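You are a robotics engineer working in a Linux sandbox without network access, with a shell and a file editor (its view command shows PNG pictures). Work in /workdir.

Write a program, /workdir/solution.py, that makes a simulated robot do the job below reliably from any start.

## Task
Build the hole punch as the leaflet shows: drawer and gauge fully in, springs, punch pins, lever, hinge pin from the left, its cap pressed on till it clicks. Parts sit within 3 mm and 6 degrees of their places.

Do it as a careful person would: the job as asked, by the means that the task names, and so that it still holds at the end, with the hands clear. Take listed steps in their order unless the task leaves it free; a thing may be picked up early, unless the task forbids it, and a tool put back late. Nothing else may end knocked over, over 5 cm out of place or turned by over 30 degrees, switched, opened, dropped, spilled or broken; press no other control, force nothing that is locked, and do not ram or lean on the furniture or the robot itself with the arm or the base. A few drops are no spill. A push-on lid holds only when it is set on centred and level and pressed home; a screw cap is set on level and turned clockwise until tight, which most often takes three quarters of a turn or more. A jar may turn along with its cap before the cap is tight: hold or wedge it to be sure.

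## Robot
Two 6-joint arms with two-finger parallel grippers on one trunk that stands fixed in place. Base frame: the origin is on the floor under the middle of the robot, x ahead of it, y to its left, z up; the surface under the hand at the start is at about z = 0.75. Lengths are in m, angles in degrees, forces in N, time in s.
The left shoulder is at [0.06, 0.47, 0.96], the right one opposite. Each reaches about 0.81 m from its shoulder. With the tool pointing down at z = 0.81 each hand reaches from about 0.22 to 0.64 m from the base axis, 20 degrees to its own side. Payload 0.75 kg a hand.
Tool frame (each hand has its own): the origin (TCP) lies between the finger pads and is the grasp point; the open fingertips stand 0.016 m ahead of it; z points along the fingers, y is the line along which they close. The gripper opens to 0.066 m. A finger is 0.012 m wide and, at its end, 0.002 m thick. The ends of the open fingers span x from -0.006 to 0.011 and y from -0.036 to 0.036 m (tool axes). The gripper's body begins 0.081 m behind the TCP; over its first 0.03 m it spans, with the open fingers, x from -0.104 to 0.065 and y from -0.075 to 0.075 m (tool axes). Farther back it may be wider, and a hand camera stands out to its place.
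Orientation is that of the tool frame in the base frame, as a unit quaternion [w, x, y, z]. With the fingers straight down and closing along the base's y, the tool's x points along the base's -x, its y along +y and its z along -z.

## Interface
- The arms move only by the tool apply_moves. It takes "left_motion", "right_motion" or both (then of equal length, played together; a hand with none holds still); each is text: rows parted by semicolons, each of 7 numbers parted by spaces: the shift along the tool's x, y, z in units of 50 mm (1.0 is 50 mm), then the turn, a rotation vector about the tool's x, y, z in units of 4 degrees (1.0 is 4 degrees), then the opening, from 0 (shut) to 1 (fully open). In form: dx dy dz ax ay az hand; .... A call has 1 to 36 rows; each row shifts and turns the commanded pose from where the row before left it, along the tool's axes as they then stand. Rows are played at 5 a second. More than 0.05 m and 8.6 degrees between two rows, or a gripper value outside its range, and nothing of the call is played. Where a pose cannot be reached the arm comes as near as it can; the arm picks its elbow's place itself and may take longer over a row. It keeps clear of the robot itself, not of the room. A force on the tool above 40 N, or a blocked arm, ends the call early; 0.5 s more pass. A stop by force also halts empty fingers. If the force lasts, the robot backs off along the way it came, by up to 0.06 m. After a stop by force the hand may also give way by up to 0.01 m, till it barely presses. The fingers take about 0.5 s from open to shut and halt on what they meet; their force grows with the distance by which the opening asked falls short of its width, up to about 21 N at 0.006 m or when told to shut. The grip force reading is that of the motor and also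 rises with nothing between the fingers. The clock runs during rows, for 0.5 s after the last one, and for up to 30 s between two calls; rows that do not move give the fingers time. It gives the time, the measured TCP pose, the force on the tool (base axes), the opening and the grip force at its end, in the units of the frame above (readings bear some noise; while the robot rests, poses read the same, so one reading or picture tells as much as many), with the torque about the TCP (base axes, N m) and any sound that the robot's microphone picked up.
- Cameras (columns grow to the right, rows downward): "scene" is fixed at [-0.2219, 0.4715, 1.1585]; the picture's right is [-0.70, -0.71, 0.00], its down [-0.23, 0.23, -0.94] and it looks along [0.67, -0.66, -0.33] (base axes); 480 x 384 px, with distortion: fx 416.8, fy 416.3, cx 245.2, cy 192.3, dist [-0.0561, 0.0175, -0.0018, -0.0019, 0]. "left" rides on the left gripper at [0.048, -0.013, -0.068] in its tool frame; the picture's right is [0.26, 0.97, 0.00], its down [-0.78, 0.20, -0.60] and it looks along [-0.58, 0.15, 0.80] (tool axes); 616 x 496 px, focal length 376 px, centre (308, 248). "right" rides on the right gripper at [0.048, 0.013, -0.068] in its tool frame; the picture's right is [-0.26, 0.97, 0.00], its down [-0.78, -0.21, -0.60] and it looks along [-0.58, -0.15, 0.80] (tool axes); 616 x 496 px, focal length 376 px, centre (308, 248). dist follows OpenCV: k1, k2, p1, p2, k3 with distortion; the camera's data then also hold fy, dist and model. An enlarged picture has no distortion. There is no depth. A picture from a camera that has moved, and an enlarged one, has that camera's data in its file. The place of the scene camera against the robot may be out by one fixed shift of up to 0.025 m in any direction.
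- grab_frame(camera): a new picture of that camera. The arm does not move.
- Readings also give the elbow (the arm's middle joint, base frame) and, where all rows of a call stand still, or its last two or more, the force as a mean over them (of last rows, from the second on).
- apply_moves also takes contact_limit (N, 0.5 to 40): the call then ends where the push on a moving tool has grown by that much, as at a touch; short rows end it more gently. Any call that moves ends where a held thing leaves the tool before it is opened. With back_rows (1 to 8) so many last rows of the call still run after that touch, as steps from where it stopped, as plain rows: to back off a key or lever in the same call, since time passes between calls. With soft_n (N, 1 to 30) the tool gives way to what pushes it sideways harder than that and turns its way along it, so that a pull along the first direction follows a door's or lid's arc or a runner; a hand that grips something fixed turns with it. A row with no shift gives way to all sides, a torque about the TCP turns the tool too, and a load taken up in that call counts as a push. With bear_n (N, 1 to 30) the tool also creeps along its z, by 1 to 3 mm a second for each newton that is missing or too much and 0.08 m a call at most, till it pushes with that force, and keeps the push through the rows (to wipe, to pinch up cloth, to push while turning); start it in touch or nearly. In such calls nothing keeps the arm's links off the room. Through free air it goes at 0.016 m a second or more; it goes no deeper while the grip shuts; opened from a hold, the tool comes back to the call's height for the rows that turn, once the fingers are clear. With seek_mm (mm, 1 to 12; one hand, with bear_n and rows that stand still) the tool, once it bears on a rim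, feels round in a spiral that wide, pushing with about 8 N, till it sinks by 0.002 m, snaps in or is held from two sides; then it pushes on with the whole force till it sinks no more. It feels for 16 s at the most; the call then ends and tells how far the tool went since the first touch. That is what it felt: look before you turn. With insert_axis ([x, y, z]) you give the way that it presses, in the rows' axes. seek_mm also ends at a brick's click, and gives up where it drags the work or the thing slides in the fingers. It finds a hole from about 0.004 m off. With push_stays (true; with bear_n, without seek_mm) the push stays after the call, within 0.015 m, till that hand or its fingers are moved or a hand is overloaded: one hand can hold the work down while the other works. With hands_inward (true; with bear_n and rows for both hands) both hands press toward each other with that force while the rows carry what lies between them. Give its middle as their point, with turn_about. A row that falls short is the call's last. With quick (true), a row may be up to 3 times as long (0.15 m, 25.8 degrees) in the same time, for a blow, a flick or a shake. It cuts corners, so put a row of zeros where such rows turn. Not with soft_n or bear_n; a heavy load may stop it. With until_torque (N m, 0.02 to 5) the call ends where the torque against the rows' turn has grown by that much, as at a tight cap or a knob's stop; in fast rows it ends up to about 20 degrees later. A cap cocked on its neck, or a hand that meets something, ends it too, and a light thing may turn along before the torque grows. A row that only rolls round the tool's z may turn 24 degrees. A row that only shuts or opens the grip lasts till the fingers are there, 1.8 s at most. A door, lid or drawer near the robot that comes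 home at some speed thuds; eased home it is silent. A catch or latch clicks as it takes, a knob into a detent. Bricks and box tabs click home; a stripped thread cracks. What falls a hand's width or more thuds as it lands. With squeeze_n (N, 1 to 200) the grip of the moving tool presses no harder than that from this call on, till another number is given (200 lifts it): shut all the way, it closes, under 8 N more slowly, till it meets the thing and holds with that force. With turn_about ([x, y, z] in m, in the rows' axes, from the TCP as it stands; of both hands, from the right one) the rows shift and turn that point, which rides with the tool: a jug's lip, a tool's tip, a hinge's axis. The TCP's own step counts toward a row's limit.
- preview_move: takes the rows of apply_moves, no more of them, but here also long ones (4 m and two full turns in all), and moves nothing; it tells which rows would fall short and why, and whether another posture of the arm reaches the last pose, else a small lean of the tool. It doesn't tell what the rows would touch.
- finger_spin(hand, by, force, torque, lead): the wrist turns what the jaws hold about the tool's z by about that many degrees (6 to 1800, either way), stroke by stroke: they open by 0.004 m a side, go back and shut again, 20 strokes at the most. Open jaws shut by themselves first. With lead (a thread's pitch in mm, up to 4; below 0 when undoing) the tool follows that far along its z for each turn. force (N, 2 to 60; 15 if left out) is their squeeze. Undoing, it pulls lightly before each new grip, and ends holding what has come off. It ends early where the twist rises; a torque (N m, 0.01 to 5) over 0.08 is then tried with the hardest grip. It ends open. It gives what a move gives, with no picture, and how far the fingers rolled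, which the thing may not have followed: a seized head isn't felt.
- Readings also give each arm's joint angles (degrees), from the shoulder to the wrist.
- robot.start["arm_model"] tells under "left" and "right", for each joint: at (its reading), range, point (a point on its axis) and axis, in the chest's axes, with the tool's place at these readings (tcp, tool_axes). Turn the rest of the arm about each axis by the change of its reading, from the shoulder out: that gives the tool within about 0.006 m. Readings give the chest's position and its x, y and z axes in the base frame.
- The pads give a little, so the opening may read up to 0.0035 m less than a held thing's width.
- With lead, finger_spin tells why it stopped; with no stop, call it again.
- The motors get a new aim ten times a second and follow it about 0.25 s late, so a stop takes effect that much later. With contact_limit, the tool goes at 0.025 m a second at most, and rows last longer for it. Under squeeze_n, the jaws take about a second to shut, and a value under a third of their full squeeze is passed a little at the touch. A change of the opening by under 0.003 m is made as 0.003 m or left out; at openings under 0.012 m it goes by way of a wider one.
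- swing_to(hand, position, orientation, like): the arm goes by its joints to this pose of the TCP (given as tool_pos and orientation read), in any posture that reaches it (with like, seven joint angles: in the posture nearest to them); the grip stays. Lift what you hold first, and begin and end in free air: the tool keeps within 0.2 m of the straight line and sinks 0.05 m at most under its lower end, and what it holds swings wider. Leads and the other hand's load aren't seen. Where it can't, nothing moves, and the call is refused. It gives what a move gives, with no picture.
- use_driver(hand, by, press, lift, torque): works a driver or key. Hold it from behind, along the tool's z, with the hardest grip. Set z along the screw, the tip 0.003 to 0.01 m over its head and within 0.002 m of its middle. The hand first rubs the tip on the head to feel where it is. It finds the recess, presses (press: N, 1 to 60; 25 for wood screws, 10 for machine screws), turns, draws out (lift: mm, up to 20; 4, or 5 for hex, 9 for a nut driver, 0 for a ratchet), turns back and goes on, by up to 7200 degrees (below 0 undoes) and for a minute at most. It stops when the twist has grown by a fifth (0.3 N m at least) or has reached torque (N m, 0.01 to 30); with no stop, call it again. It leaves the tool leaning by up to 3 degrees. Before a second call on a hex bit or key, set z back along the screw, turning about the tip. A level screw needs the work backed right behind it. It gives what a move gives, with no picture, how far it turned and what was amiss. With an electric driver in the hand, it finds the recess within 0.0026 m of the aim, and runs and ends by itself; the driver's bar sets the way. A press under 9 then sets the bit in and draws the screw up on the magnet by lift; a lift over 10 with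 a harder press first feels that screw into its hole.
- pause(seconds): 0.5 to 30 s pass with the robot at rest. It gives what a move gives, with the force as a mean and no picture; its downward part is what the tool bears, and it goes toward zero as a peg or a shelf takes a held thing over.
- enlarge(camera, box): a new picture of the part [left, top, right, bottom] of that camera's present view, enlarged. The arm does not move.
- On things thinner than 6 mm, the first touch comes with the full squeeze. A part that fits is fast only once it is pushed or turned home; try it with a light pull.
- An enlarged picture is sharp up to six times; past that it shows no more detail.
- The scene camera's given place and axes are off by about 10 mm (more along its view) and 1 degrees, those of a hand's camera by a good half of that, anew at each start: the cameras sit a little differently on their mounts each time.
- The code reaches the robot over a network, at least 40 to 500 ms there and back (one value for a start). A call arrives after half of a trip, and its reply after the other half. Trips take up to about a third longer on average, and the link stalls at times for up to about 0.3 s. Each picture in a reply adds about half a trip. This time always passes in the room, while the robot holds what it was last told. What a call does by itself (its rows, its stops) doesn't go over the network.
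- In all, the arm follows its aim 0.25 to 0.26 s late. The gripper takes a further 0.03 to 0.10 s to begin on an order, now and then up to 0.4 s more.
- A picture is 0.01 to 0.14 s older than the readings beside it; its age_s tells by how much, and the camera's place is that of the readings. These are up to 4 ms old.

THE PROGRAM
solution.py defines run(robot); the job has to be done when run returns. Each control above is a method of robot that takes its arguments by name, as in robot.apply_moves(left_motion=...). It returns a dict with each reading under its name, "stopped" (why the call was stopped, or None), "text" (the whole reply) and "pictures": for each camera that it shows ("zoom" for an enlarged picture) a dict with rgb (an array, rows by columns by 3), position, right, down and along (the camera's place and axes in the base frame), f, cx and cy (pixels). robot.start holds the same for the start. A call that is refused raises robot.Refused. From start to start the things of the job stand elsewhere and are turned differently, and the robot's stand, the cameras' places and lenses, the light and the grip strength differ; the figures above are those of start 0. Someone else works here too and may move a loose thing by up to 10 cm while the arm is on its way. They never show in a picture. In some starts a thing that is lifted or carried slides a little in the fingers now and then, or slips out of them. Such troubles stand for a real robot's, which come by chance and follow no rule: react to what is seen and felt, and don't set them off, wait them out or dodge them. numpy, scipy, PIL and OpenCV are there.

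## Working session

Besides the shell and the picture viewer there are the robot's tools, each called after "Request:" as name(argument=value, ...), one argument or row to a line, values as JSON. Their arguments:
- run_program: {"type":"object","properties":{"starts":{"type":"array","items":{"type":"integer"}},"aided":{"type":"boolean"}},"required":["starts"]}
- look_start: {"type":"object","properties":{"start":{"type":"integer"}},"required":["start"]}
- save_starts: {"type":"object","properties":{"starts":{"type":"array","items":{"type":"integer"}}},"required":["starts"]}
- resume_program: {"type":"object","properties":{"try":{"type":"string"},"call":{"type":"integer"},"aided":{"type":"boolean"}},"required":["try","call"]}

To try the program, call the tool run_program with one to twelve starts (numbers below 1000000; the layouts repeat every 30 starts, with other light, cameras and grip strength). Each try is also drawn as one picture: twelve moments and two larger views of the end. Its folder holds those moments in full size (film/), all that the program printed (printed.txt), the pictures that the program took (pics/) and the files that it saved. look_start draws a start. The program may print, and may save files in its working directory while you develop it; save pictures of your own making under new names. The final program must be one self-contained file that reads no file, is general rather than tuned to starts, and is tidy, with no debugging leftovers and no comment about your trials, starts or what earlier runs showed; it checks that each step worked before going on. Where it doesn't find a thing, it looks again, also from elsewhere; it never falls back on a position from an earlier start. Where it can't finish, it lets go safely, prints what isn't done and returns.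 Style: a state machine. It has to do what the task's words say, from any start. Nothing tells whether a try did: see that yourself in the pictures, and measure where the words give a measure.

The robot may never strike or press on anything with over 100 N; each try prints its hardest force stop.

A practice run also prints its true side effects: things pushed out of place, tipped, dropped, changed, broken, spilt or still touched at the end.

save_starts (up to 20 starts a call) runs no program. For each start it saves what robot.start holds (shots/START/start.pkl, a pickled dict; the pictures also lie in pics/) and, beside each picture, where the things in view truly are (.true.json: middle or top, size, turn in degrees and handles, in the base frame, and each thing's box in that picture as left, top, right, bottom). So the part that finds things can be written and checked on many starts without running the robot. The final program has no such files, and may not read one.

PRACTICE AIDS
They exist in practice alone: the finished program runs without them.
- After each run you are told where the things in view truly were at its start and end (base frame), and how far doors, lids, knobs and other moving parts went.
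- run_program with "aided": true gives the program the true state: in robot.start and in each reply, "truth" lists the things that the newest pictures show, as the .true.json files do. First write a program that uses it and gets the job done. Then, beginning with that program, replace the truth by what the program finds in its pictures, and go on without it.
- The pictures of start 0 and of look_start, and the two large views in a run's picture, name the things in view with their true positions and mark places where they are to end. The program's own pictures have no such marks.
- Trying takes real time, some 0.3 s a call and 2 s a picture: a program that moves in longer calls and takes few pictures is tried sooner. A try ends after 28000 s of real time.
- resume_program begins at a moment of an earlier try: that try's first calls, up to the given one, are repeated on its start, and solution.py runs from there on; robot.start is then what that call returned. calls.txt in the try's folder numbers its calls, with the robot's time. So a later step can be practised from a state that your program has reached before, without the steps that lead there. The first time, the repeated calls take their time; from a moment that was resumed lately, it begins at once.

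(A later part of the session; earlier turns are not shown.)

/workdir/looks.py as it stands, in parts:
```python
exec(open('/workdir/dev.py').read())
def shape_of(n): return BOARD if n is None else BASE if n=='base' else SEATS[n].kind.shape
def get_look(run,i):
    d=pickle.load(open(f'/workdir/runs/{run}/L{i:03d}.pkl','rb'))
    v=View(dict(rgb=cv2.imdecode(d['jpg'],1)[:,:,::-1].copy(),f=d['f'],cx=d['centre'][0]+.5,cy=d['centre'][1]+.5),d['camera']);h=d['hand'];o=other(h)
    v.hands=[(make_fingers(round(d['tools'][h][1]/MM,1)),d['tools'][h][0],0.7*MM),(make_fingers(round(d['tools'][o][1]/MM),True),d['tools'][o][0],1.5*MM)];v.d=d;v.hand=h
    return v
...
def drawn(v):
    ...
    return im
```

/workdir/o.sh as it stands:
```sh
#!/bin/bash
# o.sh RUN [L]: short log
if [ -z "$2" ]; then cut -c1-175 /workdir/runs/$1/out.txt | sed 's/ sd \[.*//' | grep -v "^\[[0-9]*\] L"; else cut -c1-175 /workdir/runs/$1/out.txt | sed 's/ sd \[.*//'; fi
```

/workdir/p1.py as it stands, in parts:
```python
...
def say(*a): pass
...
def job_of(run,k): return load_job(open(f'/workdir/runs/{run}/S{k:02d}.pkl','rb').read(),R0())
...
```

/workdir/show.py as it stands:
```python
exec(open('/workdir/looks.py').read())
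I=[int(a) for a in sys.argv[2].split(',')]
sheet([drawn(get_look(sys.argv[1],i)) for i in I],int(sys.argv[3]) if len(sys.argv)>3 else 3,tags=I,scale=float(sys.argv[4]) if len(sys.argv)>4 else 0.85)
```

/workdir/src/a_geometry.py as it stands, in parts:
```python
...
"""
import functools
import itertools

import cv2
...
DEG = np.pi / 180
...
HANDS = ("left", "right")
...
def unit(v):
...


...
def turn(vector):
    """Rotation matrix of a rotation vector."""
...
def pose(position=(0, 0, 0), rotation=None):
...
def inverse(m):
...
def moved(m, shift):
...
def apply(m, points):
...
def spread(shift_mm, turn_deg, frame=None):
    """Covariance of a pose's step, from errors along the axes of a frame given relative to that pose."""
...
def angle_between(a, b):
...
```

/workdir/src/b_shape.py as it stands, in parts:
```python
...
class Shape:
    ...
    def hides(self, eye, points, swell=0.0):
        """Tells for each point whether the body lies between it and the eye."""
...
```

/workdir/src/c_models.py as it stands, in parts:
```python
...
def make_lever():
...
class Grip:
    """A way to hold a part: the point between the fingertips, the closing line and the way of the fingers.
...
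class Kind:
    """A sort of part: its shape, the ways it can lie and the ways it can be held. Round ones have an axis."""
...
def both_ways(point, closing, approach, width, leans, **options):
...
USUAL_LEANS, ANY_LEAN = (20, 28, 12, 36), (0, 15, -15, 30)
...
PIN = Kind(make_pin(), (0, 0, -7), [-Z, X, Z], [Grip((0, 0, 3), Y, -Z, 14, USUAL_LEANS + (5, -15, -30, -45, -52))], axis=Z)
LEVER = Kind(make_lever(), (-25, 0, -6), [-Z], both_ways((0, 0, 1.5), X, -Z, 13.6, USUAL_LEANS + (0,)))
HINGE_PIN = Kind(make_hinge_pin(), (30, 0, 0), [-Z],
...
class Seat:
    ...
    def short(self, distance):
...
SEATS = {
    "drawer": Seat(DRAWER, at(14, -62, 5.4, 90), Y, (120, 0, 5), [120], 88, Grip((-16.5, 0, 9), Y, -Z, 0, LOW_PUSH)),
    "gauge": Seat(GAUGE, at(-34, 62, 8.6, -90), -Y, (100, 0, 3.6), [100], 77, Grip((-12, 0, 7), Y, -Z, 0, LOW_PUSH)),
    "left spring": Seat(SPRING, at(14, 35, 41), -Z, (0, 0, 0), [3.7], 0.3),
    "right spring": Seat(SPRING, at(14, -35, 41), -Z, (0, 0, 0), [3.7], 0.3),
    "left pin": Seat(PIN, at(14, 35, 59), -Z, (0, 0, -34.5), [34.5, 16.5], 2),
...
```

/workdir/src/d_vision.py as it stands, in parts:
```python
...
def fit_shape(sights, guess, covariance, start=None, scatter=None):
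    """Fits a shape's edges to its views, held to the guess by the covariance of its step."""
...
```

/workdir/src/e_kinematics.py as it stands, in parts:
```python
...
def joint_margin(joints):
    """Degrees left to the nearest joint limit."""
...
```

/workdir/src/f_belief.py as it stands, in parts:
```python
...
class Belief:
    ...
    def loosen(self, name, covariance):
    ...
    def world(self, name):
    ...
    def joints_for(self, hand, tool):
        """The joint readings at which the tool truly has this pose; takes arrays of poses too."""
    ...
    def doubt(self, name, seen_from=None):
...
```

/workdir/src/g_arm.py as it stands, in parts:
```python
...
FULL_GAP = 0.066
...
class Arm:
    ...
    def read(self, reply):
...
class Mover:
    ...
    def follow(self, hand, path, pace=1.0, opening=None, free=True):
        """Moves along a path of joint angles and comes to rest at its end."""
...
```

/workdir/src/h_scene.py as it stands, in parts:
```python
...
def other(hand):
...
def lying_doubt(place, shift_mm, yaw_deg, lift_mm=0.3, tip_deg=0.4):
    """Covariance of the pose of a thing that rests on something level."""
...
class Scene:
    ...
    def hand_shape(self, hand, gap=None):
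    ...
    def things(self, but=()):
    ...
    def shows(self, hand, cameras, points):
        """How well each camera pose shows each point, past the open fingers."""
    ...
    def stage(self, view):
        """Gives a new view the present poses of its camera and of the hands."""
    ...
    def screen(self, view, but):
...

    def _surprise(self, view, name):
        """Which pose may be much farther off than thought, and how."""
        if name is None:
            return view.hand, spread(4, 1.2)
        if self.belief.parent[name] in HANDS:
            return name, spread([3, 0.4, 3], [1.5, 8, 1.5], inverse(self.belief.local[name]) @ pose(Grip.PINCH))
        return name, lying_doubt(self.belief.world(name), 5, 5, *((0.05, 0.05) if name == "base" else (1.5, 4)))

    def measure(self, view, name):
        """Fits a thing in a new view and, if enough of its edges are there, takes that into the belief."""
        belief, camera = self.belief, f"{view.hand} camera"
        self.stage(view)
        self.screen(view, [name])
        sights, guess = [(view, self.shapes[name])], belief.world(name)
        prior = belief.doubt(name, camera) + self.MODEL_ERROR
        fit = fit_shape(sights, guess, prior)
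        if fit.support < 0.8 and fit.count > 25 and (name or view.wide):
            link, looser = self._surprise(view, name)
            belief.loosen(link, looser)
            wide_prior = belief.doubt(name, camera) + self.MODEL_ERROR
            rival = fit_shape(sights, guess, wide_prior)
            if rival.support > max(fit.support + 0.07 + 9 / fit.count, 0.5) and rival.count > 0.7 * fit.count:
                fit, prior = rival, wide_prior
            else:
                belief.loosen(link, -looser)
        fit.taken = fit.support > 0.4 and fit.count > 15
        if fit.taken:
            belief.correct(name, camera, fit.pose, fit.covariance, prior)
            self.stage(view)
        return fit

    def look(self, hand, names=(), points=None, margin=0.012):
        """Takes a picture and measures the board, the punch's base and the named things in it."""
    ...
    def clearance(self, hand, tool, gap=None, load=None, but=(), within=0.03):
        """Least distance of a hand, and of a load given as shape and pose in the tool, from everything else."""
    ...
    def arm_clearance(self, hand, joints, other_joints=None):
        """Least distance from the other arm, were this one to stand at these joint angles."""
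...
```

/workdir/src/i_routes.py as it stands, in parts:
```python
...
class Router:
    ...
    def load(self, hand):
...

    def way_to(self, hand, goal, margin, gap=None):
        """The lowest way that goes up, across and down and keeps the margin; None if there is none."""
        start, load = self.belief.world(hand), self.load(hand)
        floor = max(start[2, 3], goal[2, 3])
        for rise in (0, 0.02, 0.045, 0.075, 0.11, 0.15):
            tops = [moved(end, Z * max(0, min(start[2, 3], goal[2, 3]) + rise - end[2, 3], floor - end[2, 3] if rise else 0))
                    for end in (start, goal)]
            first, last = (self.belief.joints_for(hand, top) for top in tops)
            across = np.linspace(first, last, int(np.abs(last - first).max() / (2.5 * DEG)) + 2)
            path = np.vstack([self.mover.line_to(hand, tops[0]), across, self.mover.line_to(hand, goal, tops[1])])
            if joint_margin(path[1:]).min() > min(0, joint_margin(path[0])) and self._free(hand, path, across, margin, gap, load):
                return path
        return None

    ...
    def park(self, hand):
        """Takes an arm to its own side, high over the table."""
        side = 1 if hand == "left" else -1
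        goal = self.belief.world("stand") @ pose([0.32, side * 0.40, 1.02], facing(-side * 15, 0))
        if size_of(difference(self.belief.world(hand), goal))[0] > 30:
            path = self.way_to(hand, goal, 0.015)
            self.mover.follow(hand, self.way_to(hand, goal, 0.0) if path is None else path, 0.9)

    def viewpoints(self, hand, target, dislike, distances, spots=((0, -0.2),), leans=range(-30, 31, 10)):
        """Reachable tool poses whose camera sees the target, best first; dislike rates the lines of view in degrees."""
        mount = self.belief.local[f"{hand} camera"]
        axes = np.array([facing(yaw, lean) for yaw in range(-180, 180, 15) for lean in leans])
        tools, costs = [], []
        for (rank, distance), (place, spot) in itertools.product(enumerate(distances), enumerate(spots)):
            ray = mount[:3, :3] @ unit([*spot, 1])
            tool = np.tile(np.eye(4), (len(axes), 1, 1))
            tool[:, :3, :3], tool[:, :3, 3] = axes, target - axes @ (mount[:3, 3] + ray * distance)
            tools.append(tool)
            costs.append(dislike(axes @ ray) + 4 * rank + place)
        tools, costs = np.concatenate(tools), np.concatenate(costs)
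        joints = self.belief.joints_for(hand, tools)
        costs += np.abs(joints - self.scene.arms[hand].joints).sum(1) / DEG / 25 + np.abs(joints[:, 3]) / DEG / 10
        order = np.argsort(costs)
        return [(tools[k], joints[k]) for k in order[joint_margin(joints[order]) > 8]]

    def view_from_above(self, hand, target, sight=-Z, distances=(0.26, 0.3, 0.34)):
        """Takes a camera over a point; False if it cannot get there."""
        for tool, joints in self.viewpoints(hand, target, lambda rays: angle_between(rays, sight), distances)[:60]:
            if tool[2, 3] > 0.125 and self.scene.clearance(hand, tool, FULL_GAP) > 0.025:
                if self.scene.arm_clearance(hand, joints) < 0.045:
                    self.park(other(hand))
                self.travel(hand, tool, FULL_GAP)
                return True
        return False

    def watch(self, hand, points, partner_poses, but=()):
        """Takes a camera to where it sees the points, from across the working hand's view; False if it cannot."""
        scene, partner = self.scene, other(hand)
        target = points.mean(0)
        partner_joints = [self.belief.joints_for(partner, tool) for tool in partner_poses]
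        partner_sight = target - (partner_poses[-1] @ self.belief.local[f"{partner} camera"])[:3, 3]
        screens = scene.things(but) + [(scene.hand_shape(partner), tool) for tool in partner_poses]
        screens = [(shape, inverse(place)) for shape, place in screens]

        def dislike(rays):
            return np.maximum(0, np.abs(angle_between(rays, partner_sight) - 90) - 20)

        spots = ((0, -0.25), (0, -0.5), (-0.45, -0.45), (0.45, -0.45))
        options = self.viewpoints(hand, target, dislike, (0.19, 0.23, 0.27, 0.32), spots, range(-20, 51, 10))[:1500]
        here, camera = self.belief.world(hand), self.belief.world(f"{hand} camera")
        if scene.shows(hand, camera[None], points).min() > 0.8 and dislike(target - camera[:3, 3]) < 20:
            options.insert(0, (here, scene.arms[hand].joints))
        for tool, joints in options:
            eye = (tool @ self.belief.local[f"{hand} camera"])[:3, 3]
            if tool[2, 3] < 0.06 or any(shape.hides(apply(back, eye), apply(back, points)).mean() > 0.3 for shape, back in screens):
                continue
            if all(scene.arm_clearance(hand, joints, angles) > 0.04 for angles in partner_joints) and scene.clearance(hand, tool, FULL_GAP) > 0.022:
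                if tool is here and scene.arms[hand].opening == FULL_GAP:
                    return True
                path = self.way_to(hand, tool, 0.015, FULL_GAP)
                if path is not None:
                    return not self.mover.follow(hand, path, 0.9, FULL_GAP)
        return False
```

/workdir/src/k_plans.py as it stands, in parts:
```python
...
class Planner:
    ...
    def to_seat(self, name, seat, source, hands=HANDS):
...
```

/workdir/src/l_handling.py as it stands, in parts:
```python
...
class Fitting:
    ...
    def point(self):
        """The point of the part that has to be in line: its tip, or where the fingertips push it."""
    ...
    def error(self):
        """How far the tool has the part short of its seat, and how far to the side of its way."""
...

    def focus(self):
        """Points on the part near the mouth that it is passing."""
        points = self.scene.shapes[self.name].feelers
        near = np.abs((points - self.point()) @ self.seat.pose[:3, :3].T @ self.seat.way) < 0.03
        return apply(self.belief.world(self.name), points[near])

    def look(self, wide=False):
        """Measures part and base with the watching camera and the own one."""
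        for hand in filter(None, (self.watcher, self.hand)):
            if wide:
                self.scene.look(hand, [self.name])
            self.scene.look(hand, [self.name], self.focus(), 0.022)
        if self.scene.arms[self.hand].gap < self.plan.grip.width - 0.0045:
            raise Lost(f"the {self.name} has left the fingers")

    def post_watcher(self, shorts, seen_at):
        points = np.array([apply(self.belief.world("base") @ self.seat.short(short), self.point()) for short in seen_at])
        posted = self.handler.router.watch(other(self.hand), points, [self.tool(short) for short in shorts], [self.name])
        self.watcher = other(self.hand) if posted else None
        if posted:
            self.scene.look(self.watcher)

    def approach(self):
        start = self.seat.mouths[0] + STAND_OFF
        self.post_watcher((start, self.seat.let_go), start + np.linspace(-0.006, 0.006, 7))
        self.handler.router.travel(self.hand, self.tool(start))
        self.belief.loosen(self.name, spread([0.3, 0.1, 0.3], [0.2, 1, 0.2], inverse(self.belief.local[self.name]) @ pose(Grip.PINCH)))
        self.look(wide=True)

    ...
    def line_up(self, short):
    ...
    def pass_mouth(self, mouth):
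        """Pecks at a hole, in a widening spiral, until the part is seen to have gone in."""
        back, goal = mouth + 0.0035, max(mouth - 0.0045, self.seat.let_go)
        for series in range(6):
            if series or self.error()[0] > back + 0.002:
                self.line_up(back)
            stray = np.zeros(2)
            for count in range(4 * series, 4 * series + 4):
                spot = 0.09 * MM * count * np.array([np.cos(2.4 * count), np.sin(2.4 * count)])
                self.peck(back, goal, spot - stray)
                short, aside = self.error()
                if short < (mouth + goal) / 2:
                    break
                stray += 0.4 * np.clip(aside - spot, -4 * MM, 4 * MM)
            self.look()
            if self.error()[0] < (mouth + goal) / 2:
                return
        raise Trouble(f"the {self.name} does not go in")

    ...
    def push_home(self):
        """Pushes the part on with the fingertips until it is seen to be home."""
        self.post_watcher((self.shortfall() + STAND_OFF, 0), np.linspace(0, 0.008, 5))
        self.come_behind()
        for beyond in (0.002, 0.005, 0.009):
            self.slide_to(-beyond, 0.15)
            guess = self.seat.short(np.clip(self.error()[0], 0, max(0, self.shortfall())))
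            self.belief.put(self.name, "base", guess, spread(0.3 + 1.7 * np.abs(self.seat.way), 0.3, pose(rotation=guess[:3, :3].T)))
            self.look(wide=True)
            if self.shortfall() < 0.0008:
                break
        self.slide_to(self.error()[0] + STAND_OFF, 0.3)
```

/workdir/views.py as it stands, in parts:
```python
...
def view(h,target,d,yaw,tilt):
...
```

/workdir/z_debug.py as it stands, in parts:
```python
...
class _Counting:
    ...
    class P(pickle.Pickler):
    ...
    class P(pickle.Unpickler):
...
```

```bash
cd /workdir; ./o.sh 028_start0 | sed 's/rot \[[^]]*\]//' | head -130
```

```text
[258] ==== S24 choose left pin ('right', 20) cpu 0 t 537.9
[258] ==== S25 pick right pin ('right', 20) cpu 1 t 537.9
[269] picked right pin right 20 gap 12.9 slip [ 0.01 -0.08 -0.48  0.02 -1.18 -0.32]
[269] ==== S26 insert right pin ('right', 20) cpu 1 t 558.7
[270] watch left True [-243.91  -63.99  155.74]
[276]    look short 45.0 aside [ 0.37 -0.25]  F [-1.7 -2.9 -1.8]
[277]    slide_to 38.0 short 37.0 aside [-1.52  0.05]  F [-2.6 -1.6 -2.4]
[279]    look short 37.0 aside [-1.57  0.29]  F [-2.6 -1.6 -2.4]
[280]    peck 30.0 short 30.8 aside [-0.16 -0.66]  F [0.9 1.4 4.1]
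[282]    look short 30.5 aside [-0.52 -0.55]  F [0.9 1.4 4.1]
[283]    slide_to 20.0 short 20.5 aside [-0.85  0.57]  F [-3.3 -4.3 -2.1]
[285]    look short 21.3 aside [-0.36  0.34]  F [-3.3 -4.3 -2.1]
[286]    peck 12.0 short 12.8 aside [ 1.57 -0.57]  F [0.4 2.6 2.9]
[288]    look short 11.8 aside [ 1.17 -0.15]  F [0.4 2.6 2.9]
[289]    slide_to 2.0 short 2.6 aside [0.7  0.12]  F [ 1.4  1.5 -1.3]
[291]    look short 3.2 aside [0.66 0.06]  F [ 1.4  1.5 -1.3]
[292]    slide_to 2.0 short 2.9 aside [0.61 0.44]  F [-3.4 -4.5 -1.5]
[294]    look short 3.3 aside [0.58 0.53]  F [-3.4 -4.5 -1.5]
[295]    slide_to 2.0 short 1.6 aside [ 1.42 -0.11]  F [ 0.7  1.6 -1.1]
[297]    look short 1.2 aside [ 1.29 -0.13]  F [ 0.7  1.6 -1.1]
[299] ==== S27 check right pin ('right', 20) cpu 7 t 607.7
[303] check right pin choose [0.37 0.18 0.57] [  0.39  -0.91 -29.71] base [-0.84  1.2   0.16] [-0.   -0.16  0.11]
[303] ==== S28 choose right pin ('right', 20) cpu 8 t 607.7
[303] ==== S29 pick lever ('left', 28) cpu 8 t 607.7
[317] picked lever left 28 gap 13.2 slip [-0.49  2.53 -1.29 -3.22 -4.13 -0.91]
[317] ==== S30 insert lever ('left', 28) cpu 10 t 644.4
[318] watch right True [ -29.81 -194.94  272.18]
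[324]    look short 34.5 aside [-1.07  0.17]  F [-12.7  14.9  -2.8]
[325]    slide_to 23.3 short 19.7 aside [0.1 0.2]  F [ 7.8 -7.9 -2.3]
[327]    look short 19.6 aside [-0.35  0.55]  F [ 7.8 -7.9 -2.3]
[328]    slide_to 23.3 short 21.3 aside [-0.15  0.49]  F [ 4.  -4.9 -2.4]
[330]    look short 21.3 aside [-0.28  1.18]  F [ 4.  -4.9 -2.4]
[331]    peck 15.3 short 15.8 aside [ 1.45 -1.06]  F [-2.6  2.4  2.2]
[333]    look short 16.1 aside [ 1.06 -0.79]  F [-2.6  2.4  2.2]
[334]    slide_to 9.0 short 12.3 aside [0.59 0.26]  F [-1.2  0.5 -1.3]
[336]    look short 12.3 aside [0.63 0.19]  F [-1.2  0.5 -1.3]
[337]    slide_to 9.0 short 10.2 aside [ 0.58 -0.18]  F [ 1.9 -0.7 -0.8]
[339]    look short 10.2 aside [ 0.67 -0.48]  F [ 1.9 -0.7 -0.8]
[340]    peck 1.0 short 8.4 aside [1.96 0.55]  F [-1.2  2.5  6.9]
[341]    peck 1.0 short 8.6 aside [0.85 0.59]  F [ 2.9 -0.6  7.8]
[342]    peck 1.0 short 6.3 aside [-1.39  0.56]  F [ 5.2 -5.   6.9]
[343]    peck 1.0 short 8.8 aside [0.02 0.85]  F [0.6 1.4 7. ]
[345]    look short 7.7 aside [0.83 4.46]  F [0.6 1.4 7. ]
[346]    slide_to 9.0 short 10.9 aside [-1.6   2.21]  F [ 5.2 -6.5 -1.4]
[348]    look short 10.8 aside [-1.01  5.1 ]  F [ 5.2 -6.5 -1.4]
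[349]    slide_to 9.0 short 11.1 aside [-2.56  3.33]  F [ 1.1 -2.2 -1.8]
[351]    look short 10.7 aside [-2.53  5.56]  F [ 1.1 -2.2 -1.8]
[352]    slide_to 9.0 short 14.4 aside [-6.74 -2.06]  F [-7.8  6.6 -0.4]
[354]    look short 14.4 aside [-9.88  4.62]  F [-7.8  6.6 -0.4]
[355]    peck 1.0 short 8.1 aside [-6.23  5.15]  F [ 12.1 -16.4  -0.5]
[356]    peck 1.0 short 15.6 aside [-2.92  4.28]  F [-6.8  3.6 -1. ]
[357]    peck 1.0 short 8.7 aside [-2.36  2.69]  F [ 11.1 -14.1  -0.1]
[358]    peck 1.0 short 9.5 aside [-0.64 -0.2 ]  F [  8.5 -11.3  -0.2]
[360]    look short 9.3 aside [-3.21  4.65]  F [  8.5 -11.3  -0.2]
[361]    slide_to 9.0 short 9.2 aside [-1.48  4.12]  F [ 15.5 -19.1   0.7]
[363]    look short 9.1 aside [-1.86  4.75]  F [ 15.5 -19.1   0.7]
[364]    slide_to 9.0 short 10.4 aside [-2.41  2.9 ]  F [-7.   7.  -4.7]
[366]    look short 10.5 aside [-3.17  4.35]  F [-7.   7.  -4.7]
[367]    slide_to 9.0 short 12.7 aside [-2.9   4.18]  F [-11.6  11.7  -4.3]
[369]    look short 13.1 aside [-3.23  4.43]  F [-11.6  11.7  -4.3]
[370]    peck 1.0 short 7.5 aside [-2.2   4.72]  F [ 3.5 -4.8  6.6]
[371]    peck 1.0 short 5.5 aside [0.13 1.78]  F [ 4.7 -4.7  4.4]
[372]    peck 1.0 short 1.8 aside [ 2.02 -1.  ]  F [ 12.6 -12.8   4.2]
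[374]    look short 3.9 aside [-0.29 -1.51]  F [ 12.6 -12.8   4.2]
[375]    slide_to 9.0 short 16.5 aside [-0.6  -2.33]  F [-4.1  4.3 -0.3]
[377]    look short 14.2 aside [-0.02  0.06]  F [-4.1  4.3 -0.3]
[378]    slide_to 9.0 short 5.2 aside [-9.16 -6.87]  F [  9.6 -10.6  -2.5]
[380]    look short 6.7 aside [-10.83  -0.43]  F [  9.6 -10.6  -2.5]
[381]    slide_to 9.0 short 15.0 aside [-2.49 -0.9 ]  F [ 0.4 -1.6 -0.1]
[383]    look short 11.5 aside [-2.23  1.55]  F [ 0.4 -1.6 -0.1]
[384]    peck 1.0 short 5.8 aside [-1.42  1.21]  F [ 13.9 -13.1  -1.7]
[385]    peck 1.0 short 15.6 aside [1.64 0.95]  F [-7.4  6.8 -0.1]
[386]    peck 1.0 short 6.9 aside [-0.8   0.36]  F [ 2.4 -2.7 -2.6]
[387]    peck 1.0 short 5.7 aside [-1.52 -1.18]  F [ 15.3 -14.2  -1.1]
[389]    look short 6.8 aside [-2.83  0.04]  F [ 15.3 -14.2  -1.1]
[390]    slide_to 9.0 short 11.0 aside [-0.54  0.62]  F [ 6.4 -6.7 -0.7]
[392]    look short 9.7 aside [-1.    1.12]  F [ 6.4 -6.7 -0.7]
[393]    peck 1.0 short 10.0 aside [2.68 1.71]  F [ 3.2 -2.2 -1. ]
[394]    peck 1.0 short 3.3 aside [-0.06  0.46]  F [ 13.5 -12.6  -1.6]
[395]    peck 1.0 short 0.3 aside [ 0.72 -1.06]  F [ 17.4 -15.1  -0.5]
[397]    look short 1.0 aside [-0.08 -0.25]  F [ 17.4 -15.1  -0.5]
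[399] ==== S31 check lever ('left', 28) cpu 21 t 796.9
[403] check lever choose [-0.38 -0.2   0.63] [-0.   -0.62  0.06] base [10.42 24.13  0.36] [-0.   -0.03 17.4 ]
[403] ==== S32 choose lever ('left', 28) cpu 22 t 796.9
[403] ==== S33 relay hinge pin None cpu 22 t 796.9
[403] stopover hinge pin ('[-84.99 124.03   6.14] [-0.9   1.56 60.  ]', 'right', 20)
[414] picked hinge pin right 20 gap 11.4 slip [ 0.85  0.03  1.15  0.13 -0.51 -0.07]
[414] Traceback (most recent call last):
  File "solution.py", line 1974, in run
    go(J)
    ~~^^^
  File "solution.py", line 1978, in go
    while J.state!='finished' and not (J.state=='insert' and J.name=='cap'): J.step()
                                                                             ~~~~~~^^
  File "solution.py", line 1965, in step
    say(f"==== S{DBG['k']:02d}",J.state,J.name,J.plan and (J.plan.hand,J.plan.lean),f"cpu {time.process_time()-DBG['t0']:.0f} t {DBG.get('t')}");_step(J)
                                                                                                                                                 ~~~~~^^^
  File "solution.py", line 1816, in step
    self.state = getattr(self, self.state)()
                 ~~~~~~~~~~~~~~~~~~~~~~~~~^^
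  File "solution.py", line 1852, in relay
    self.handler.put_down(self.name, self.plan, spot)
    ~~~~~~~~~~~~~~~~~~~~~^^^^^^^^^^^^^^^^^^^^^^^^^^^^
  File "solution.py", line 1655, in put_down
    self.router.travel(hand, tool(0.025))
    ~~~~~~~~~~~~~~~~~~^^^^^^^^^^^^^^^^^^^
  File "solution.py", line 1282, in travel
    self.park(other(hand))
    ~~~~~~~~~^^^^^^^^^^^^^
  File "solution.py", line 1297, in park
    self.mover.follow(hand, self.way_to(hand, goal, 0.0) if path is None else path, 0.9)
    ~~~~~~~~~~~~~~~~~^^^^^^^^^^^^^^^^^^^^^^^^^^^^^^^^^^^^^^^^^^^^^^^^^^^^^^^^^^^^^^^^^^^
  File "solution.py", line 1012, in follow
    path = timed(np.vstack([arm.joints, path]), pace)
                 ~~~~~~~~~^^^^^^^^^^^^^^^^^^^^
    return _nx.concatenate(arrs, 0, dtype=dtype, casting=casting)
           ~~~~~~~~~~~~~~~^^^^^^^^^^^^^^^^^^^^^^^^^^^^^^^^^^^^^^^
ValueError: all the input array dimensions except for the concatenation axis must match exactly, but along dimension 1, the array at index 0 has size 6 and the array at index 
```

```bash
cd /workdir; awk '$1>=304 && $1<=360' runs/028_start0/track.txt | grep " l " | cut -c1-140; grep "lever" runs/028_start0/out.txt | grep "^\[[0-9]*\] L" | cut -c1-130 | head -26
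```

```text
305 l 31 [-18  29  97 -38  49  93] res [ 0.17  0.09 -0.47  0.38  0.03 -0.08] mm [3.06 1.27 1.  ] F [ 4.7 -1.4 -0.9]
308 l 8 [-19  31  97 -39  47  94] res [-0.03 -0.42  0.27  0.02 -0.48 -0.01] mm [0.87 0.27 2.15] F [ 5.2 -1.   0.2]
310 l 7 [-19  32  97 -39  47  94] res [-0.08  0.01  0.14  0.17 -0.01 -0.16] mm [-1.23  0.06 -0.89] F [-4.8  2.2 -1.2]
311 l 9 [-19  34  97 -40  45  96] res [-0.11  0.29 -0.19 -0.09  0.27  0.01] mm [-0.98 -1.31 -1.38] F [ 2.9 -1.2 -1.2]
312 l 7 [-19  34  97 -40  45  96] res [ 0.01  0.16 -0.09  0.2  -0.22 -0.04] mm [ 0.88  0.59 -1.19] F [ 3.   0.3 -3. ]
313 l 7 [-19  34  97 -41  45  96] res [ 0.05 -0.05  0.07 -0.24  0.    0.08] mm [-0.01 -0.01  0.4 ] F [ 1.9 -2.1 -0.9]
314 l 10 [-19  34  97 -40  45  96] res [ 0.02 -0.04  0.   -0.06  0.21 -0.01] mm [-0.51 -0.11  0.46] F [-1.  -0.5 -0.3]
315 l 5 [-19  34  97 -40  45  96] res [ 0.03 -0.04 -0.03 -0.04  0.23 -0.03] mm [-0.41 -0.11  0.56] F [-1.   0.  -0.4]
316 l 11 [-19  31  97 -38  48  93] res [ 0.01  0.19  0.11 -0.06 -0.12  0.05] mm [-0.55  0.34 -2.  ] F [ 1.5 -1.4 -3.7]
320 l 24 [-48  52  43 -23  69  45] res [-0.2  -0.19 -0.37  0.45  0.62 -0.16] mm [-1.47 -0.18  3.33] F [-12.7  14.9  -2.8]
325 l 12 [-48  51  48 -25  64  47] res [-0.03  0.4  -0.09  0.01 -0.2   0.04] mm [ 0.12 -0.44 -3.66] F [ 7.8 -7.9 -2.3]
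328 l 7 [-48  51  48 -25  64  47] res [-0.05  0.32 -0.26  0.04  0.05  0.02] mm [-0.12 -0.56 -1.98] F [ 4.  -4.9 -2.4]
331 l 11 [-48  52  46 -24  66  46] res [ 0.12 -0.8  -0.52  0.29  0.38 -0.37] mm [ 2.86 -0.21 11.24] F [-2.6  2.4  2.2]
334 l 8 [-48  52  47 -25  65  46] res [ 0.09 -0.24 -0.1  -0.18  0.11 -0.23] mm [ 0.61 -0.15  3.39] F [-1.2  0.5 -1.3]
337 l 7 [-48  53  46 -24  65  46] res [ 0.04  0.04 -0.34  0.09  0.3  -0.3 ] mm [0.56 0.15 1.25] F [ 1.9 -0.7 -0.8]
340 l 11 [-48  53  47 -25  65  46] res [ 0.2  -1.24 -0.84 -0.07  0.66 -0.6 ] mm [ 3.58 -1.62 18.3 ] F [-1.2  2.5  6.9]
341 l 11 [-48  53  47 -25  65  46] res [ 0.13 -1.21 -0.98  0.07  0.79 -0.49] mm [ 3.23 -1.88 18.5 ] F [ 2.9 -0.6  7.8]
342 l 11 [-48  52  48 -25  64  46] res [ 0.01 -1.24 -0.46 -0.11  0.42 -0.37] mm [ 1.4  -2.32 16.17] F [ 5.2 -5.   6.9]
343 l 11 [-48  53  47 -25  65  46] res [ 0.09 -1.09 -1.23 -0.13  1.1  -0.65] mm [ 2.11 -2.52 18.71] F [0.6 1.4 7. ]
346 l 13 [-48  55  42 -23  70  43] res [-0.25 -0.22  0.16 -0.03 -0.3  -0.01] mm [-1.7  -2.12  1.76] F [ 5.2 -6.5 -1.4]
349 l 20 [-48  61  29 -22  81  40] res [-0.33  0.28 -0.86 -0.14  0.35  0.  ] mm [-2.57 -3.23  2.  ] F [ 1.1 -2.2 -1.8]
352 l 25 [-48  69  11 -21  93  35] res [-0.31 -0.37 -0.4  -0.16  0.36 -0.11] mm [-2.97 -2.46  6.31] F [-7.8  6.6 -0.4]
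355 l 11 [-48  64  22 -21  86  34] res [-0.62  0.34 -0.52 -0.24  0.33 -0.44] mm [-6.23 -4.35 -0.57] F [ 12.1 -16.4  -0.5]
356 l 11 [-48  65  20 -21  88  34] res [-0.67  1.06 -3.44 -0.03  2.11 -0.62] mm [-5.49 -5.08  7.03] F [-6.8  3.6 -1. ]
357 l 11 [-48  64  23 -21  86  35] res [-0.51  0.33 -0.59 -0.42  0.29 -0.31] mm [-5.41 -4.39  0.14] F [ 11.1 -14.1  -0.1]
358 l 11 [-48  63  25 -21  85  35] res [-0.47  0.29 -0.78 -0.18  0.53 -0.44] mm [-4.55 -3.52  1.3 ] F [  8.5 -11.3  -0.2]
[306] L154 left z1.0 board:0.91/390(0.4,0.1d) base:0.75/195(0.7,0.3d) lever:0.78/321(1.3,0.6d)
[307] L155 left z1.0 board:0.90/396(0.2,0.0d) base:0.77/201(0.3,0.1d) lever:0.79/330(0.2,0.3d)
[309] L156 left z1.0 board:0.90/376(0.2,0.1d) base:0.76/207(0.4,0.1d) lever:0.68/362(0.3,0.2d)
[317] L157 left z1.0 board:0.90/236(0.3,0.0d) lever:0.78/392(4.8,5.4d)
[321] L159 right z1.0 board:0.96/239(0.1,0.0d) base:0.92/40(0.1,0.0d) lever:0.68/237(1.3,1.6d)
[322] L160 right z1.3 board:0.97/288(0.1,0.0d) base:0.93/53(0.1,0.0d) lever:0.64/295(0.1,0.1d)
[323] L161 left z1.0 board:0.94/211(0.7,0.2d) lever:0.68/388(0.4,0.3d)
[324] L162 left z1.0 board:0.93/209(0.2,0.0d) lever:0.67/401(0.2,0.1d)
[326] L163 right z1.3 board:0.97/278(0.0,0.0d) base:0.89/44(0.2,0.1d) lever:0.66/269(0.5,0.0d)
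[327] L164 left z1.0 board:0.93/193(0.2,0.0d) base:0.94/9!(0.0,0.0d) lever:0.66/404(0.1,0.1d)
[329] L165 right z1.3 board:0.98/277(0.0,0.0d) base:0.81/54(0.1,0.0d) lever:0.67/281(0.2,0.0d)
[330] L166 left z1.0 board:0.93/193(0.2,0.0d) base:0.93/7!(0.0,0.0d) lever:0.78/391(0.4,1.8d)
[332] L167 right z1.3 board:0.98/276(0.1,0.0d) base:0.91/58(0.0,0.0d) lever:0.33/261!(0.0,0.0d)
[333] L168 left z1.0 board:0.93/185(0.2,0.0d) base:0.94/7!(0.0,0.0d) lever:0.24/395!(0.0,0.0d)
[335] L169 right z1.3 board:0.97/276(0.0,0.0d) base:0.92/60(0.1,0.0d) lever:0.36/223!(0.0,0.0d)
[336] L170 left z1.0 board:0.95/183(0.1,0.0d) base:0.85/14!(0.0,0.0d) lever:0.27/392!(0.0,0.0d)
[338] L171 right z1.3 board:0.97/273(0.0,0.0d) base:0.92/59(0.0,0.1d) lever:0.37/214!(0.0,0.0d)
[339] L172 left z1.0 board:0.94/181(0.1,0.0d) base:0.77/17(0.6,0.0d) lever:0.30/392!(0.0,0.0d)
[344] L173 right z1.3 board:0.98/272(0.1,0.0d) base:0.90/53(0.2,0.0d) lever:0.56/186(4.0,3.2d)
[345] L174 left z1.0 board:0.94/179(0.3,0.1d) base:0.95/20(0.2,0.0d) lever:0.34/421!(0.0,0.0d)
[347] L175 right z1.3 board:0.98/275(0.0,0.0d) base:0.90/51(0.4,0.2d) lever:0.50/219(3.0,4.2d)
[348] L176 left z1.0 board:0.94/177(0.3,0.0d) base:0.89/22(0.2,0.0d) lever:0.26/417!(0.0,0.0d)
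[350] L177 right z1.3 board:0.98/277(0.0,0.0d) base:0.89/55(0.7,0.5d) lever:0.51/213(2.2,4.1d)
[351] L178 left z1.0 board:0.95/218(0.5,0.1d) base:0.89/31(0.4,0.1d) lever:0.27/416!(0.0,0.0d)
[353] L179 right z1.3 board:0.98/270(0.0,0.0d) base:0.86/58(5.2,3.6d) lever:0.37/232!(0.0,0.0d)
[354] L180 left z1.0 board:0.92/218(0.2,0.1d) base:0.81/57(0.4,0.1d) lever:0.28/423!(0.0,0.0d)
```

```bash
cd /workdir; python3 show.py 028_start0 154,157,165,166,167,168 3 0.85
```

```text
(no output)
```

View /workdir/pics/a.png

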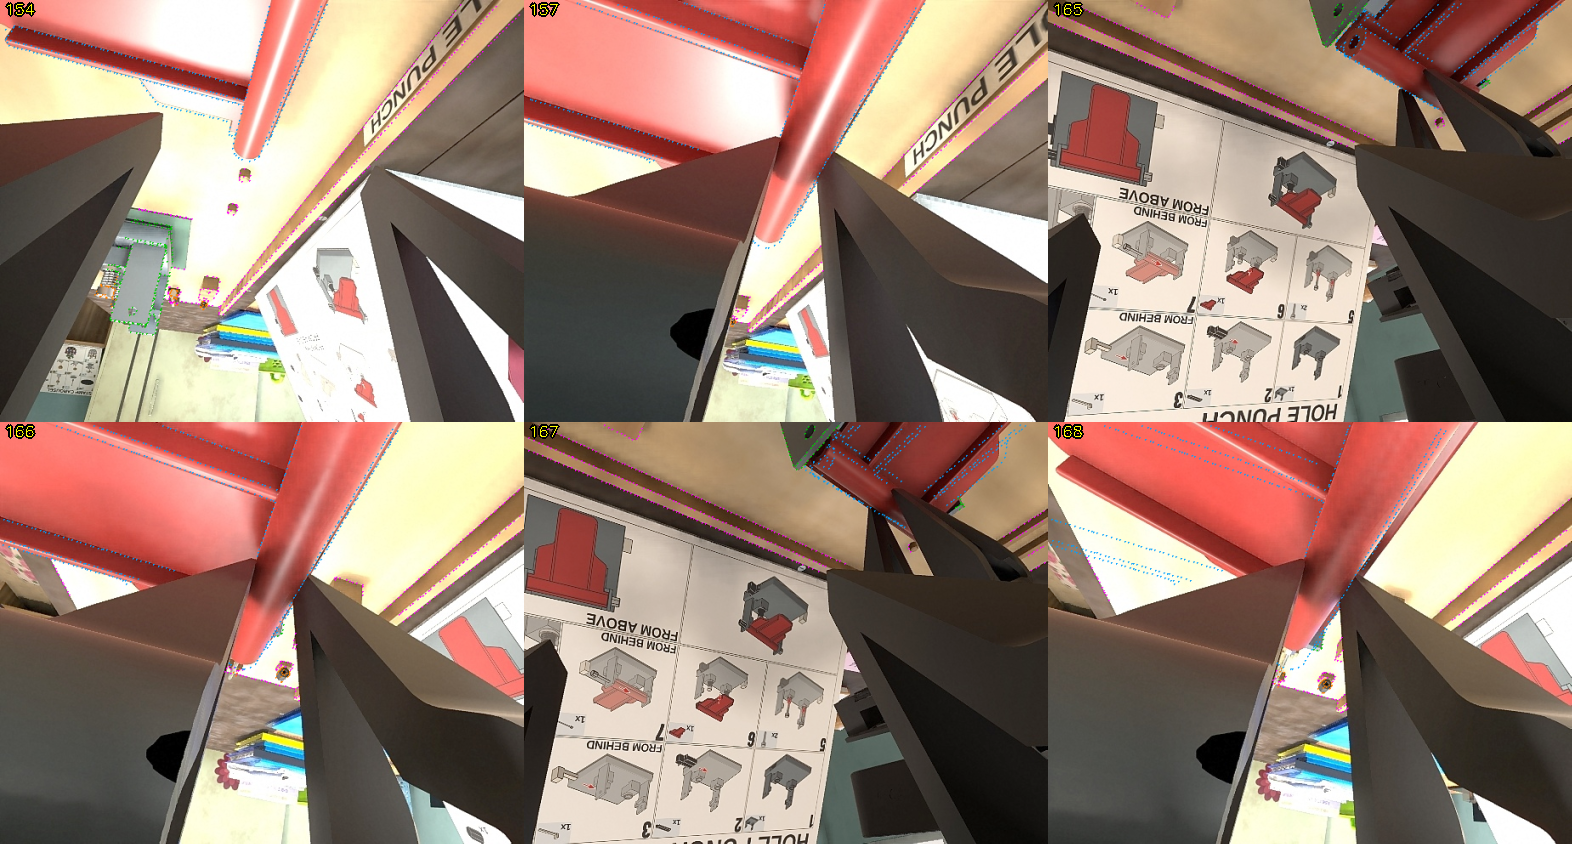

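```bash
cd /workdir; python3 - <<'E'
s=open('src/c_models.py').read()
s=s.replace("LEVER = Kind(make_lever(), (-25, 0, -6), [-Z], both_ways((0, 0, 1.5), X, -Z, 13.6, USUAL_LEANS + (0,)))",
"LEVER = Kind(make_lever(), (-25, 0, -6), [-Z], both_ways((-27, 0, -0.5), Y, -Z, 48, (12, 20, 4, 28, -10, -20)))")
open('src/c_models.py','w').write(s)

s=open('src/h_scene.py').read()
a=s.index("    def _surprise");b=s.index("        fit.taken = ")
s=s[:a]+'''    def _surprise(self, view, name):
        """Which pose may be much farther off than thought, by how much, and where to start looking for it."""
        place = self.belief.world(name)
        if name is None:
            return view.hand, spread(4, 1.2), []
        if self.belief.parent[name] in HANDS:
            pinch = inverse(self.belief.local[name]) @ pose(Grip.PINCH)
            swings = [place @ pinch @ pose(rotation=turn(Y * angle * DEG)) @ inverse(pinch) for angle in (8, -8, 16, -16, 25, -25)]
            return name, spread([3, 0.4, 3], [1.5, 8, 1.5], pinch), swings
        shifts = [moved(place, 0.008 * np.array([np.cos(angle), np.sin(angle), 0])) for angle in np.arange(6) * 60 * DEG]
        return name, lying_doubt(place, 5, 5, *((0.3, 0.5) if name == "base" else (1.5, 4))), shifts

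    def measure(self, view, name):
        """Fits a thing in a new view and, if enough of its edges are there, takes that into the belief."""
        belief, camera = self.belief, f"{view.hand} camera"
        self.stage(view)
        self.screen(view, [name])
        sights, guess = [(view, self.shapes[name])], belief.world(name)
        prior = belief.doubt(name, camera) + self.MODEL_ERROR
        fit = fit_shape(sights, guess, prior)
        if fit.support < 0.8 and fit.count > 25 and (name or view.wide):
            link, looser, starts = self._surprise(view, name)
            belief.loosen(link, looser)
            wide_prior = belief.doubt(name, camera) + self.MODEL_ERROR
            rival = fit_shape(sights, guess, wide_prior)
            for start in starts if max(fit.support, rival.support) < 0.58 and fit.count > 80 else []:
                rival = max(rival, fit_shape(sights, guess, wide_prior, start, wide_prior / 4), key=lambda it: it.support * (it.count > 60))
            if rival.support > max(fit.support + 0.07 + 12 / fit.count, 0.5) and rival.count > 0.7 * fit.count:
                fit, prior = rival, wide_prior
            else:
                belief.loosen(link, -looser)
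'''+s[b:]
open('src/h_scene.py','w').write(s)

s=open('src/i_routes.py').read()
s=s.replace('''            tops = [moved(end, Z * max(0, min(start[2, 3], goal[2, 3]) + rise - end[2, 3], floor - end[2, 3] if rise else 0))
                    for end in (start, goal)]
''','''            level = max(floor, min(start[2, 3], goal[2, 3]) + rise)
            tops = [self._above(hand, end, level - end[2, 3]) if rise else end for end in (start, goal)]
''')
s=s.replace('''    def way_to(self''','''    def _above(self, hand, tool, height):
        """The pose so much higher, drawn in toward the shoulder where the arm would be stretched out."""
        inward = unit((self.belief.world(f"{hand} shoulder") - tool)[:3, 3] * (X + Y))
        tops = np.array([moved(tool, height * (Z + inward * share)) for share in np.linspace(0, 1, 11)])
        bends = self.belief.joints_for(hand, tops)[:, 2]
        return tops[np.argmax(np.minimum(bends, min(45 * DEG, self.belief.joints_for(hand, tool)[2] - DEG)))]

    def way_to(self''')
s=s.replace('''            path = self.way_to(hand, goal, 0.015)
            self.mover.follow(hand, self.way_to(hand, goal, 0.0) if path is None else path, 0.9)
''','''            ways = (self.way_to(hand, goal, margin) for margin in (0.015, 0.003))
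            path = next((way for way in ways if way is not None), None)
            if path is None:
                path = self.belief.joints_for(hand, np.array([self._above(hand, self.belief.world(hand), 0.08), goal]))
            self.mover.follow(hand, path, 0.9)
''')
s=s.replace('''        order = np.argsort(costs)
        return [(tools[k], joints[k]) for k in order[joint_margin(joints[order]) > 8]]
''','''        order = np.argsort(costs)
        order = order[joint_margin(joints[order]) > 8]
        return tools[order], joints[order], costs[order]
''')
s=s.replace('''        for tool, joints in self.viewpoints(hand, target, lambda rays: angle_between(rays, sight), distances)[:60]:
''','''        tools, angles, _ = self.viewpoints(hand, target, lambda rays: angle_between(rays, sight), distances)
        for tool, joints in zip(tools[:60], angles):
''')
a=s.index("    def watch(self")
s=s[:a]+'''    def watch(self, hand, points, partner_poses, but=()):
        """Takes a camera to where it sees the points, from across the working hand's view; False if it cannot."""
        scene, partner, arm = self.scene, other(hand), self.scene.arms[hand]
        target, mount = points.mean(0), self.belief.local[f"{hand} camera"]
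        partner_joints = [self.belief.joints_for(partner, tool) for tool in partner_poses]
        partner_sight = target - (partner_poses[-1] @ self.belief.local[f"{partner} camera"])[:3, 3]
        screens = scene.things(but) + [(scene.hand_shape(partner), tool) for tool in partner_poses]

        def dislike(rays):
            return np.maximum(0, np.abs(angle_between(rays, partner_sight) - 90) - 25) / 2

        def hidden(tool):
            eye = (tool @ mount)[:3, 3]
            return np.any([shape.hides(apply(inverse(place), eye), apply(inverse(place), points)) for shape, place in screens], 0).mean()

        spots = ((0, -0.2), (0, -0.38), (-0.35, -0.35), (0.35, -0.35))
        tools, angles, costs = self.viewpoints(hand, target, dislike, (0.19, 0.23, 0.27, 0.32), spots, range(-20, 51, 10))
        here = self.belief.world(hand)
        if arm.opening == FULL_GAP and not self.load(hand):
            sight = target - (here @ mount)[:3, 3]
            tools, angles = np.concatenate([[here], tools]), np.vstack([arm.joints, angles])
            costs = np.r_[dislike(sight) + (np.linalg.norm(sight) - 0.19) * 100, costs]
        costs = costs + 60 * (1 - scene.shows(hand, tools @ mount, points).mean(1)) + 100 * (tools[:, 2, 3] < 0.06)
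        queue = [(cost, k, False) for k, cost in enumerate(costs) if cost < 90]
        heapq.heapify(queue)
        while queue:
            cost, k, rated = heapq.heappop(queue)
            if not rated:
                heapq.heappush(queue, (cost + 50 * hidden(tools[k]), k, True))
            elif all(scene.arm_clearance(hand, angles[k], joints) > 0.04 for joints in partner_joints):
                if np.array_equal(tools[k], here):
                    return True
                path = self.way_to(hand, tools[k], 0.015, FULL_GAP) if scene.clearance(hand, tools[k], FULL_GAP) > 0.022 else None
                if path is not None:
                    return not self.mover.follow(hand, path, 0.9, FULL_GAP)
        return False


'''
open('src/i_routes.py','w').write(s)
s=open('src/a_geometry.py').read()
s=s.replace("import functools\n","import functools\nimport heapq\n")
open('src/a_geometry.py','w').write(s)

s=open('src/l_handling.py').read()
a=s.index("    def focus(self)");b=s.index("    def look(self, wide")
s=s[:a]+'''    def focus(self, place):
        """Some points on the end of the part that matters, were the part at that place."""
        points = self.scene.shapes[self.name].feelers
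        points = points[np.abs((points - self.point()) @ self.seat.pose[:3, :3].T @ self.seat.way) < 0.02]
        points = points[np.abs(points - self.point())[:, 0] < 0.03]
        return apply(place, points[::len(points) // 30 + 1])

'''+s[b:]
s=s.replace("self.scene.look(hand, [self.name], self.focus(), 0.022)","self.scene.look(hand, [self.name], self.focus(self.belief.world(self.name)), 0.024)")
s=s.replace('''        points = np.array([apply(self.belief.world("base") @ self.seat.short(short), self.point()) for short in seen_at])
''','''        points = np.vstack([self.focus(self.belief.world("base") @ self.seat.short(short)) for short in seen_at])
''')
s=s.replace("start + np.linspace(-0.006, 0.006, 7))","(start, self.seat.mouths[0] + 0.002))")
s=s.replace("np.linspace(0, 0.008, 5))","(0, 0.005))")
s=s.replace('''                self.line_up(back)
            stray''','''                self.line_up(back + 0.0015)
            stray''')
s=s.replace("if series or self.error()[0] > back + 0.002:","if series or self.error()[0] > back + 0.004:")
open('src/l_handling.py','w').write(s)
E
./mk.sh; cat > t1.py <<'E'
exec(open('/workdir/p1.py').read().split('if __name__')[0])
J=job_of('028_start0',28);B=J.belief;P=J.planner;n='lever'
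t=time.time();pl=P.to_seat(n,SEATS[n],B.world(n));print([(p.hand,p.lean,p.grip.closing[1],round(float(p.cost)),p.opening,p.release) for p in pl],time.time()-t)
for p in pl[:3]: print(B.joints_for(p.hand,B.world('base')@SEATS[n].pose@p.hold)/DEG)
E
python3 t1.py; awk '{print $1,$2,$3,$4,$5,$6,$7,$8}' tab.txt | head -5
```

```text
[('left', 20, np.float64(0.9999999999989999), 22, np.float64(0.064), np.float64(0.056)), ('left', 28, np.float64(0.9999999999989999), 26, np.float64(0.064), np.float64(0.056)), ('left', -20, np.float64(-0.9999999999989999), 31, np.float64(0.064), np.float64(0.056))] 0.06746292114257812
[-61.77  55.82  41.51  14.76  74.17 -65.54]
[-64.21  52.59  50.04  23.83  67.54 -72.73]
[-62.4   54.54  44.52  15.03  72.85 113.25]
chip drawer      
0 [0.339, -0.333, 0.771] [0.137, 0.036, 0.018] 48.0
1 [0.255, -0.311, 0.771] [0.137, 0.036, 0.018] -90.0
2 [0.382, -0.209, 0.771] [0.137, 0.036, 0.018] -61.0
3 [0.266, -0.257, 0.771] [0.137, 0.036, 0.018] -94.0
```

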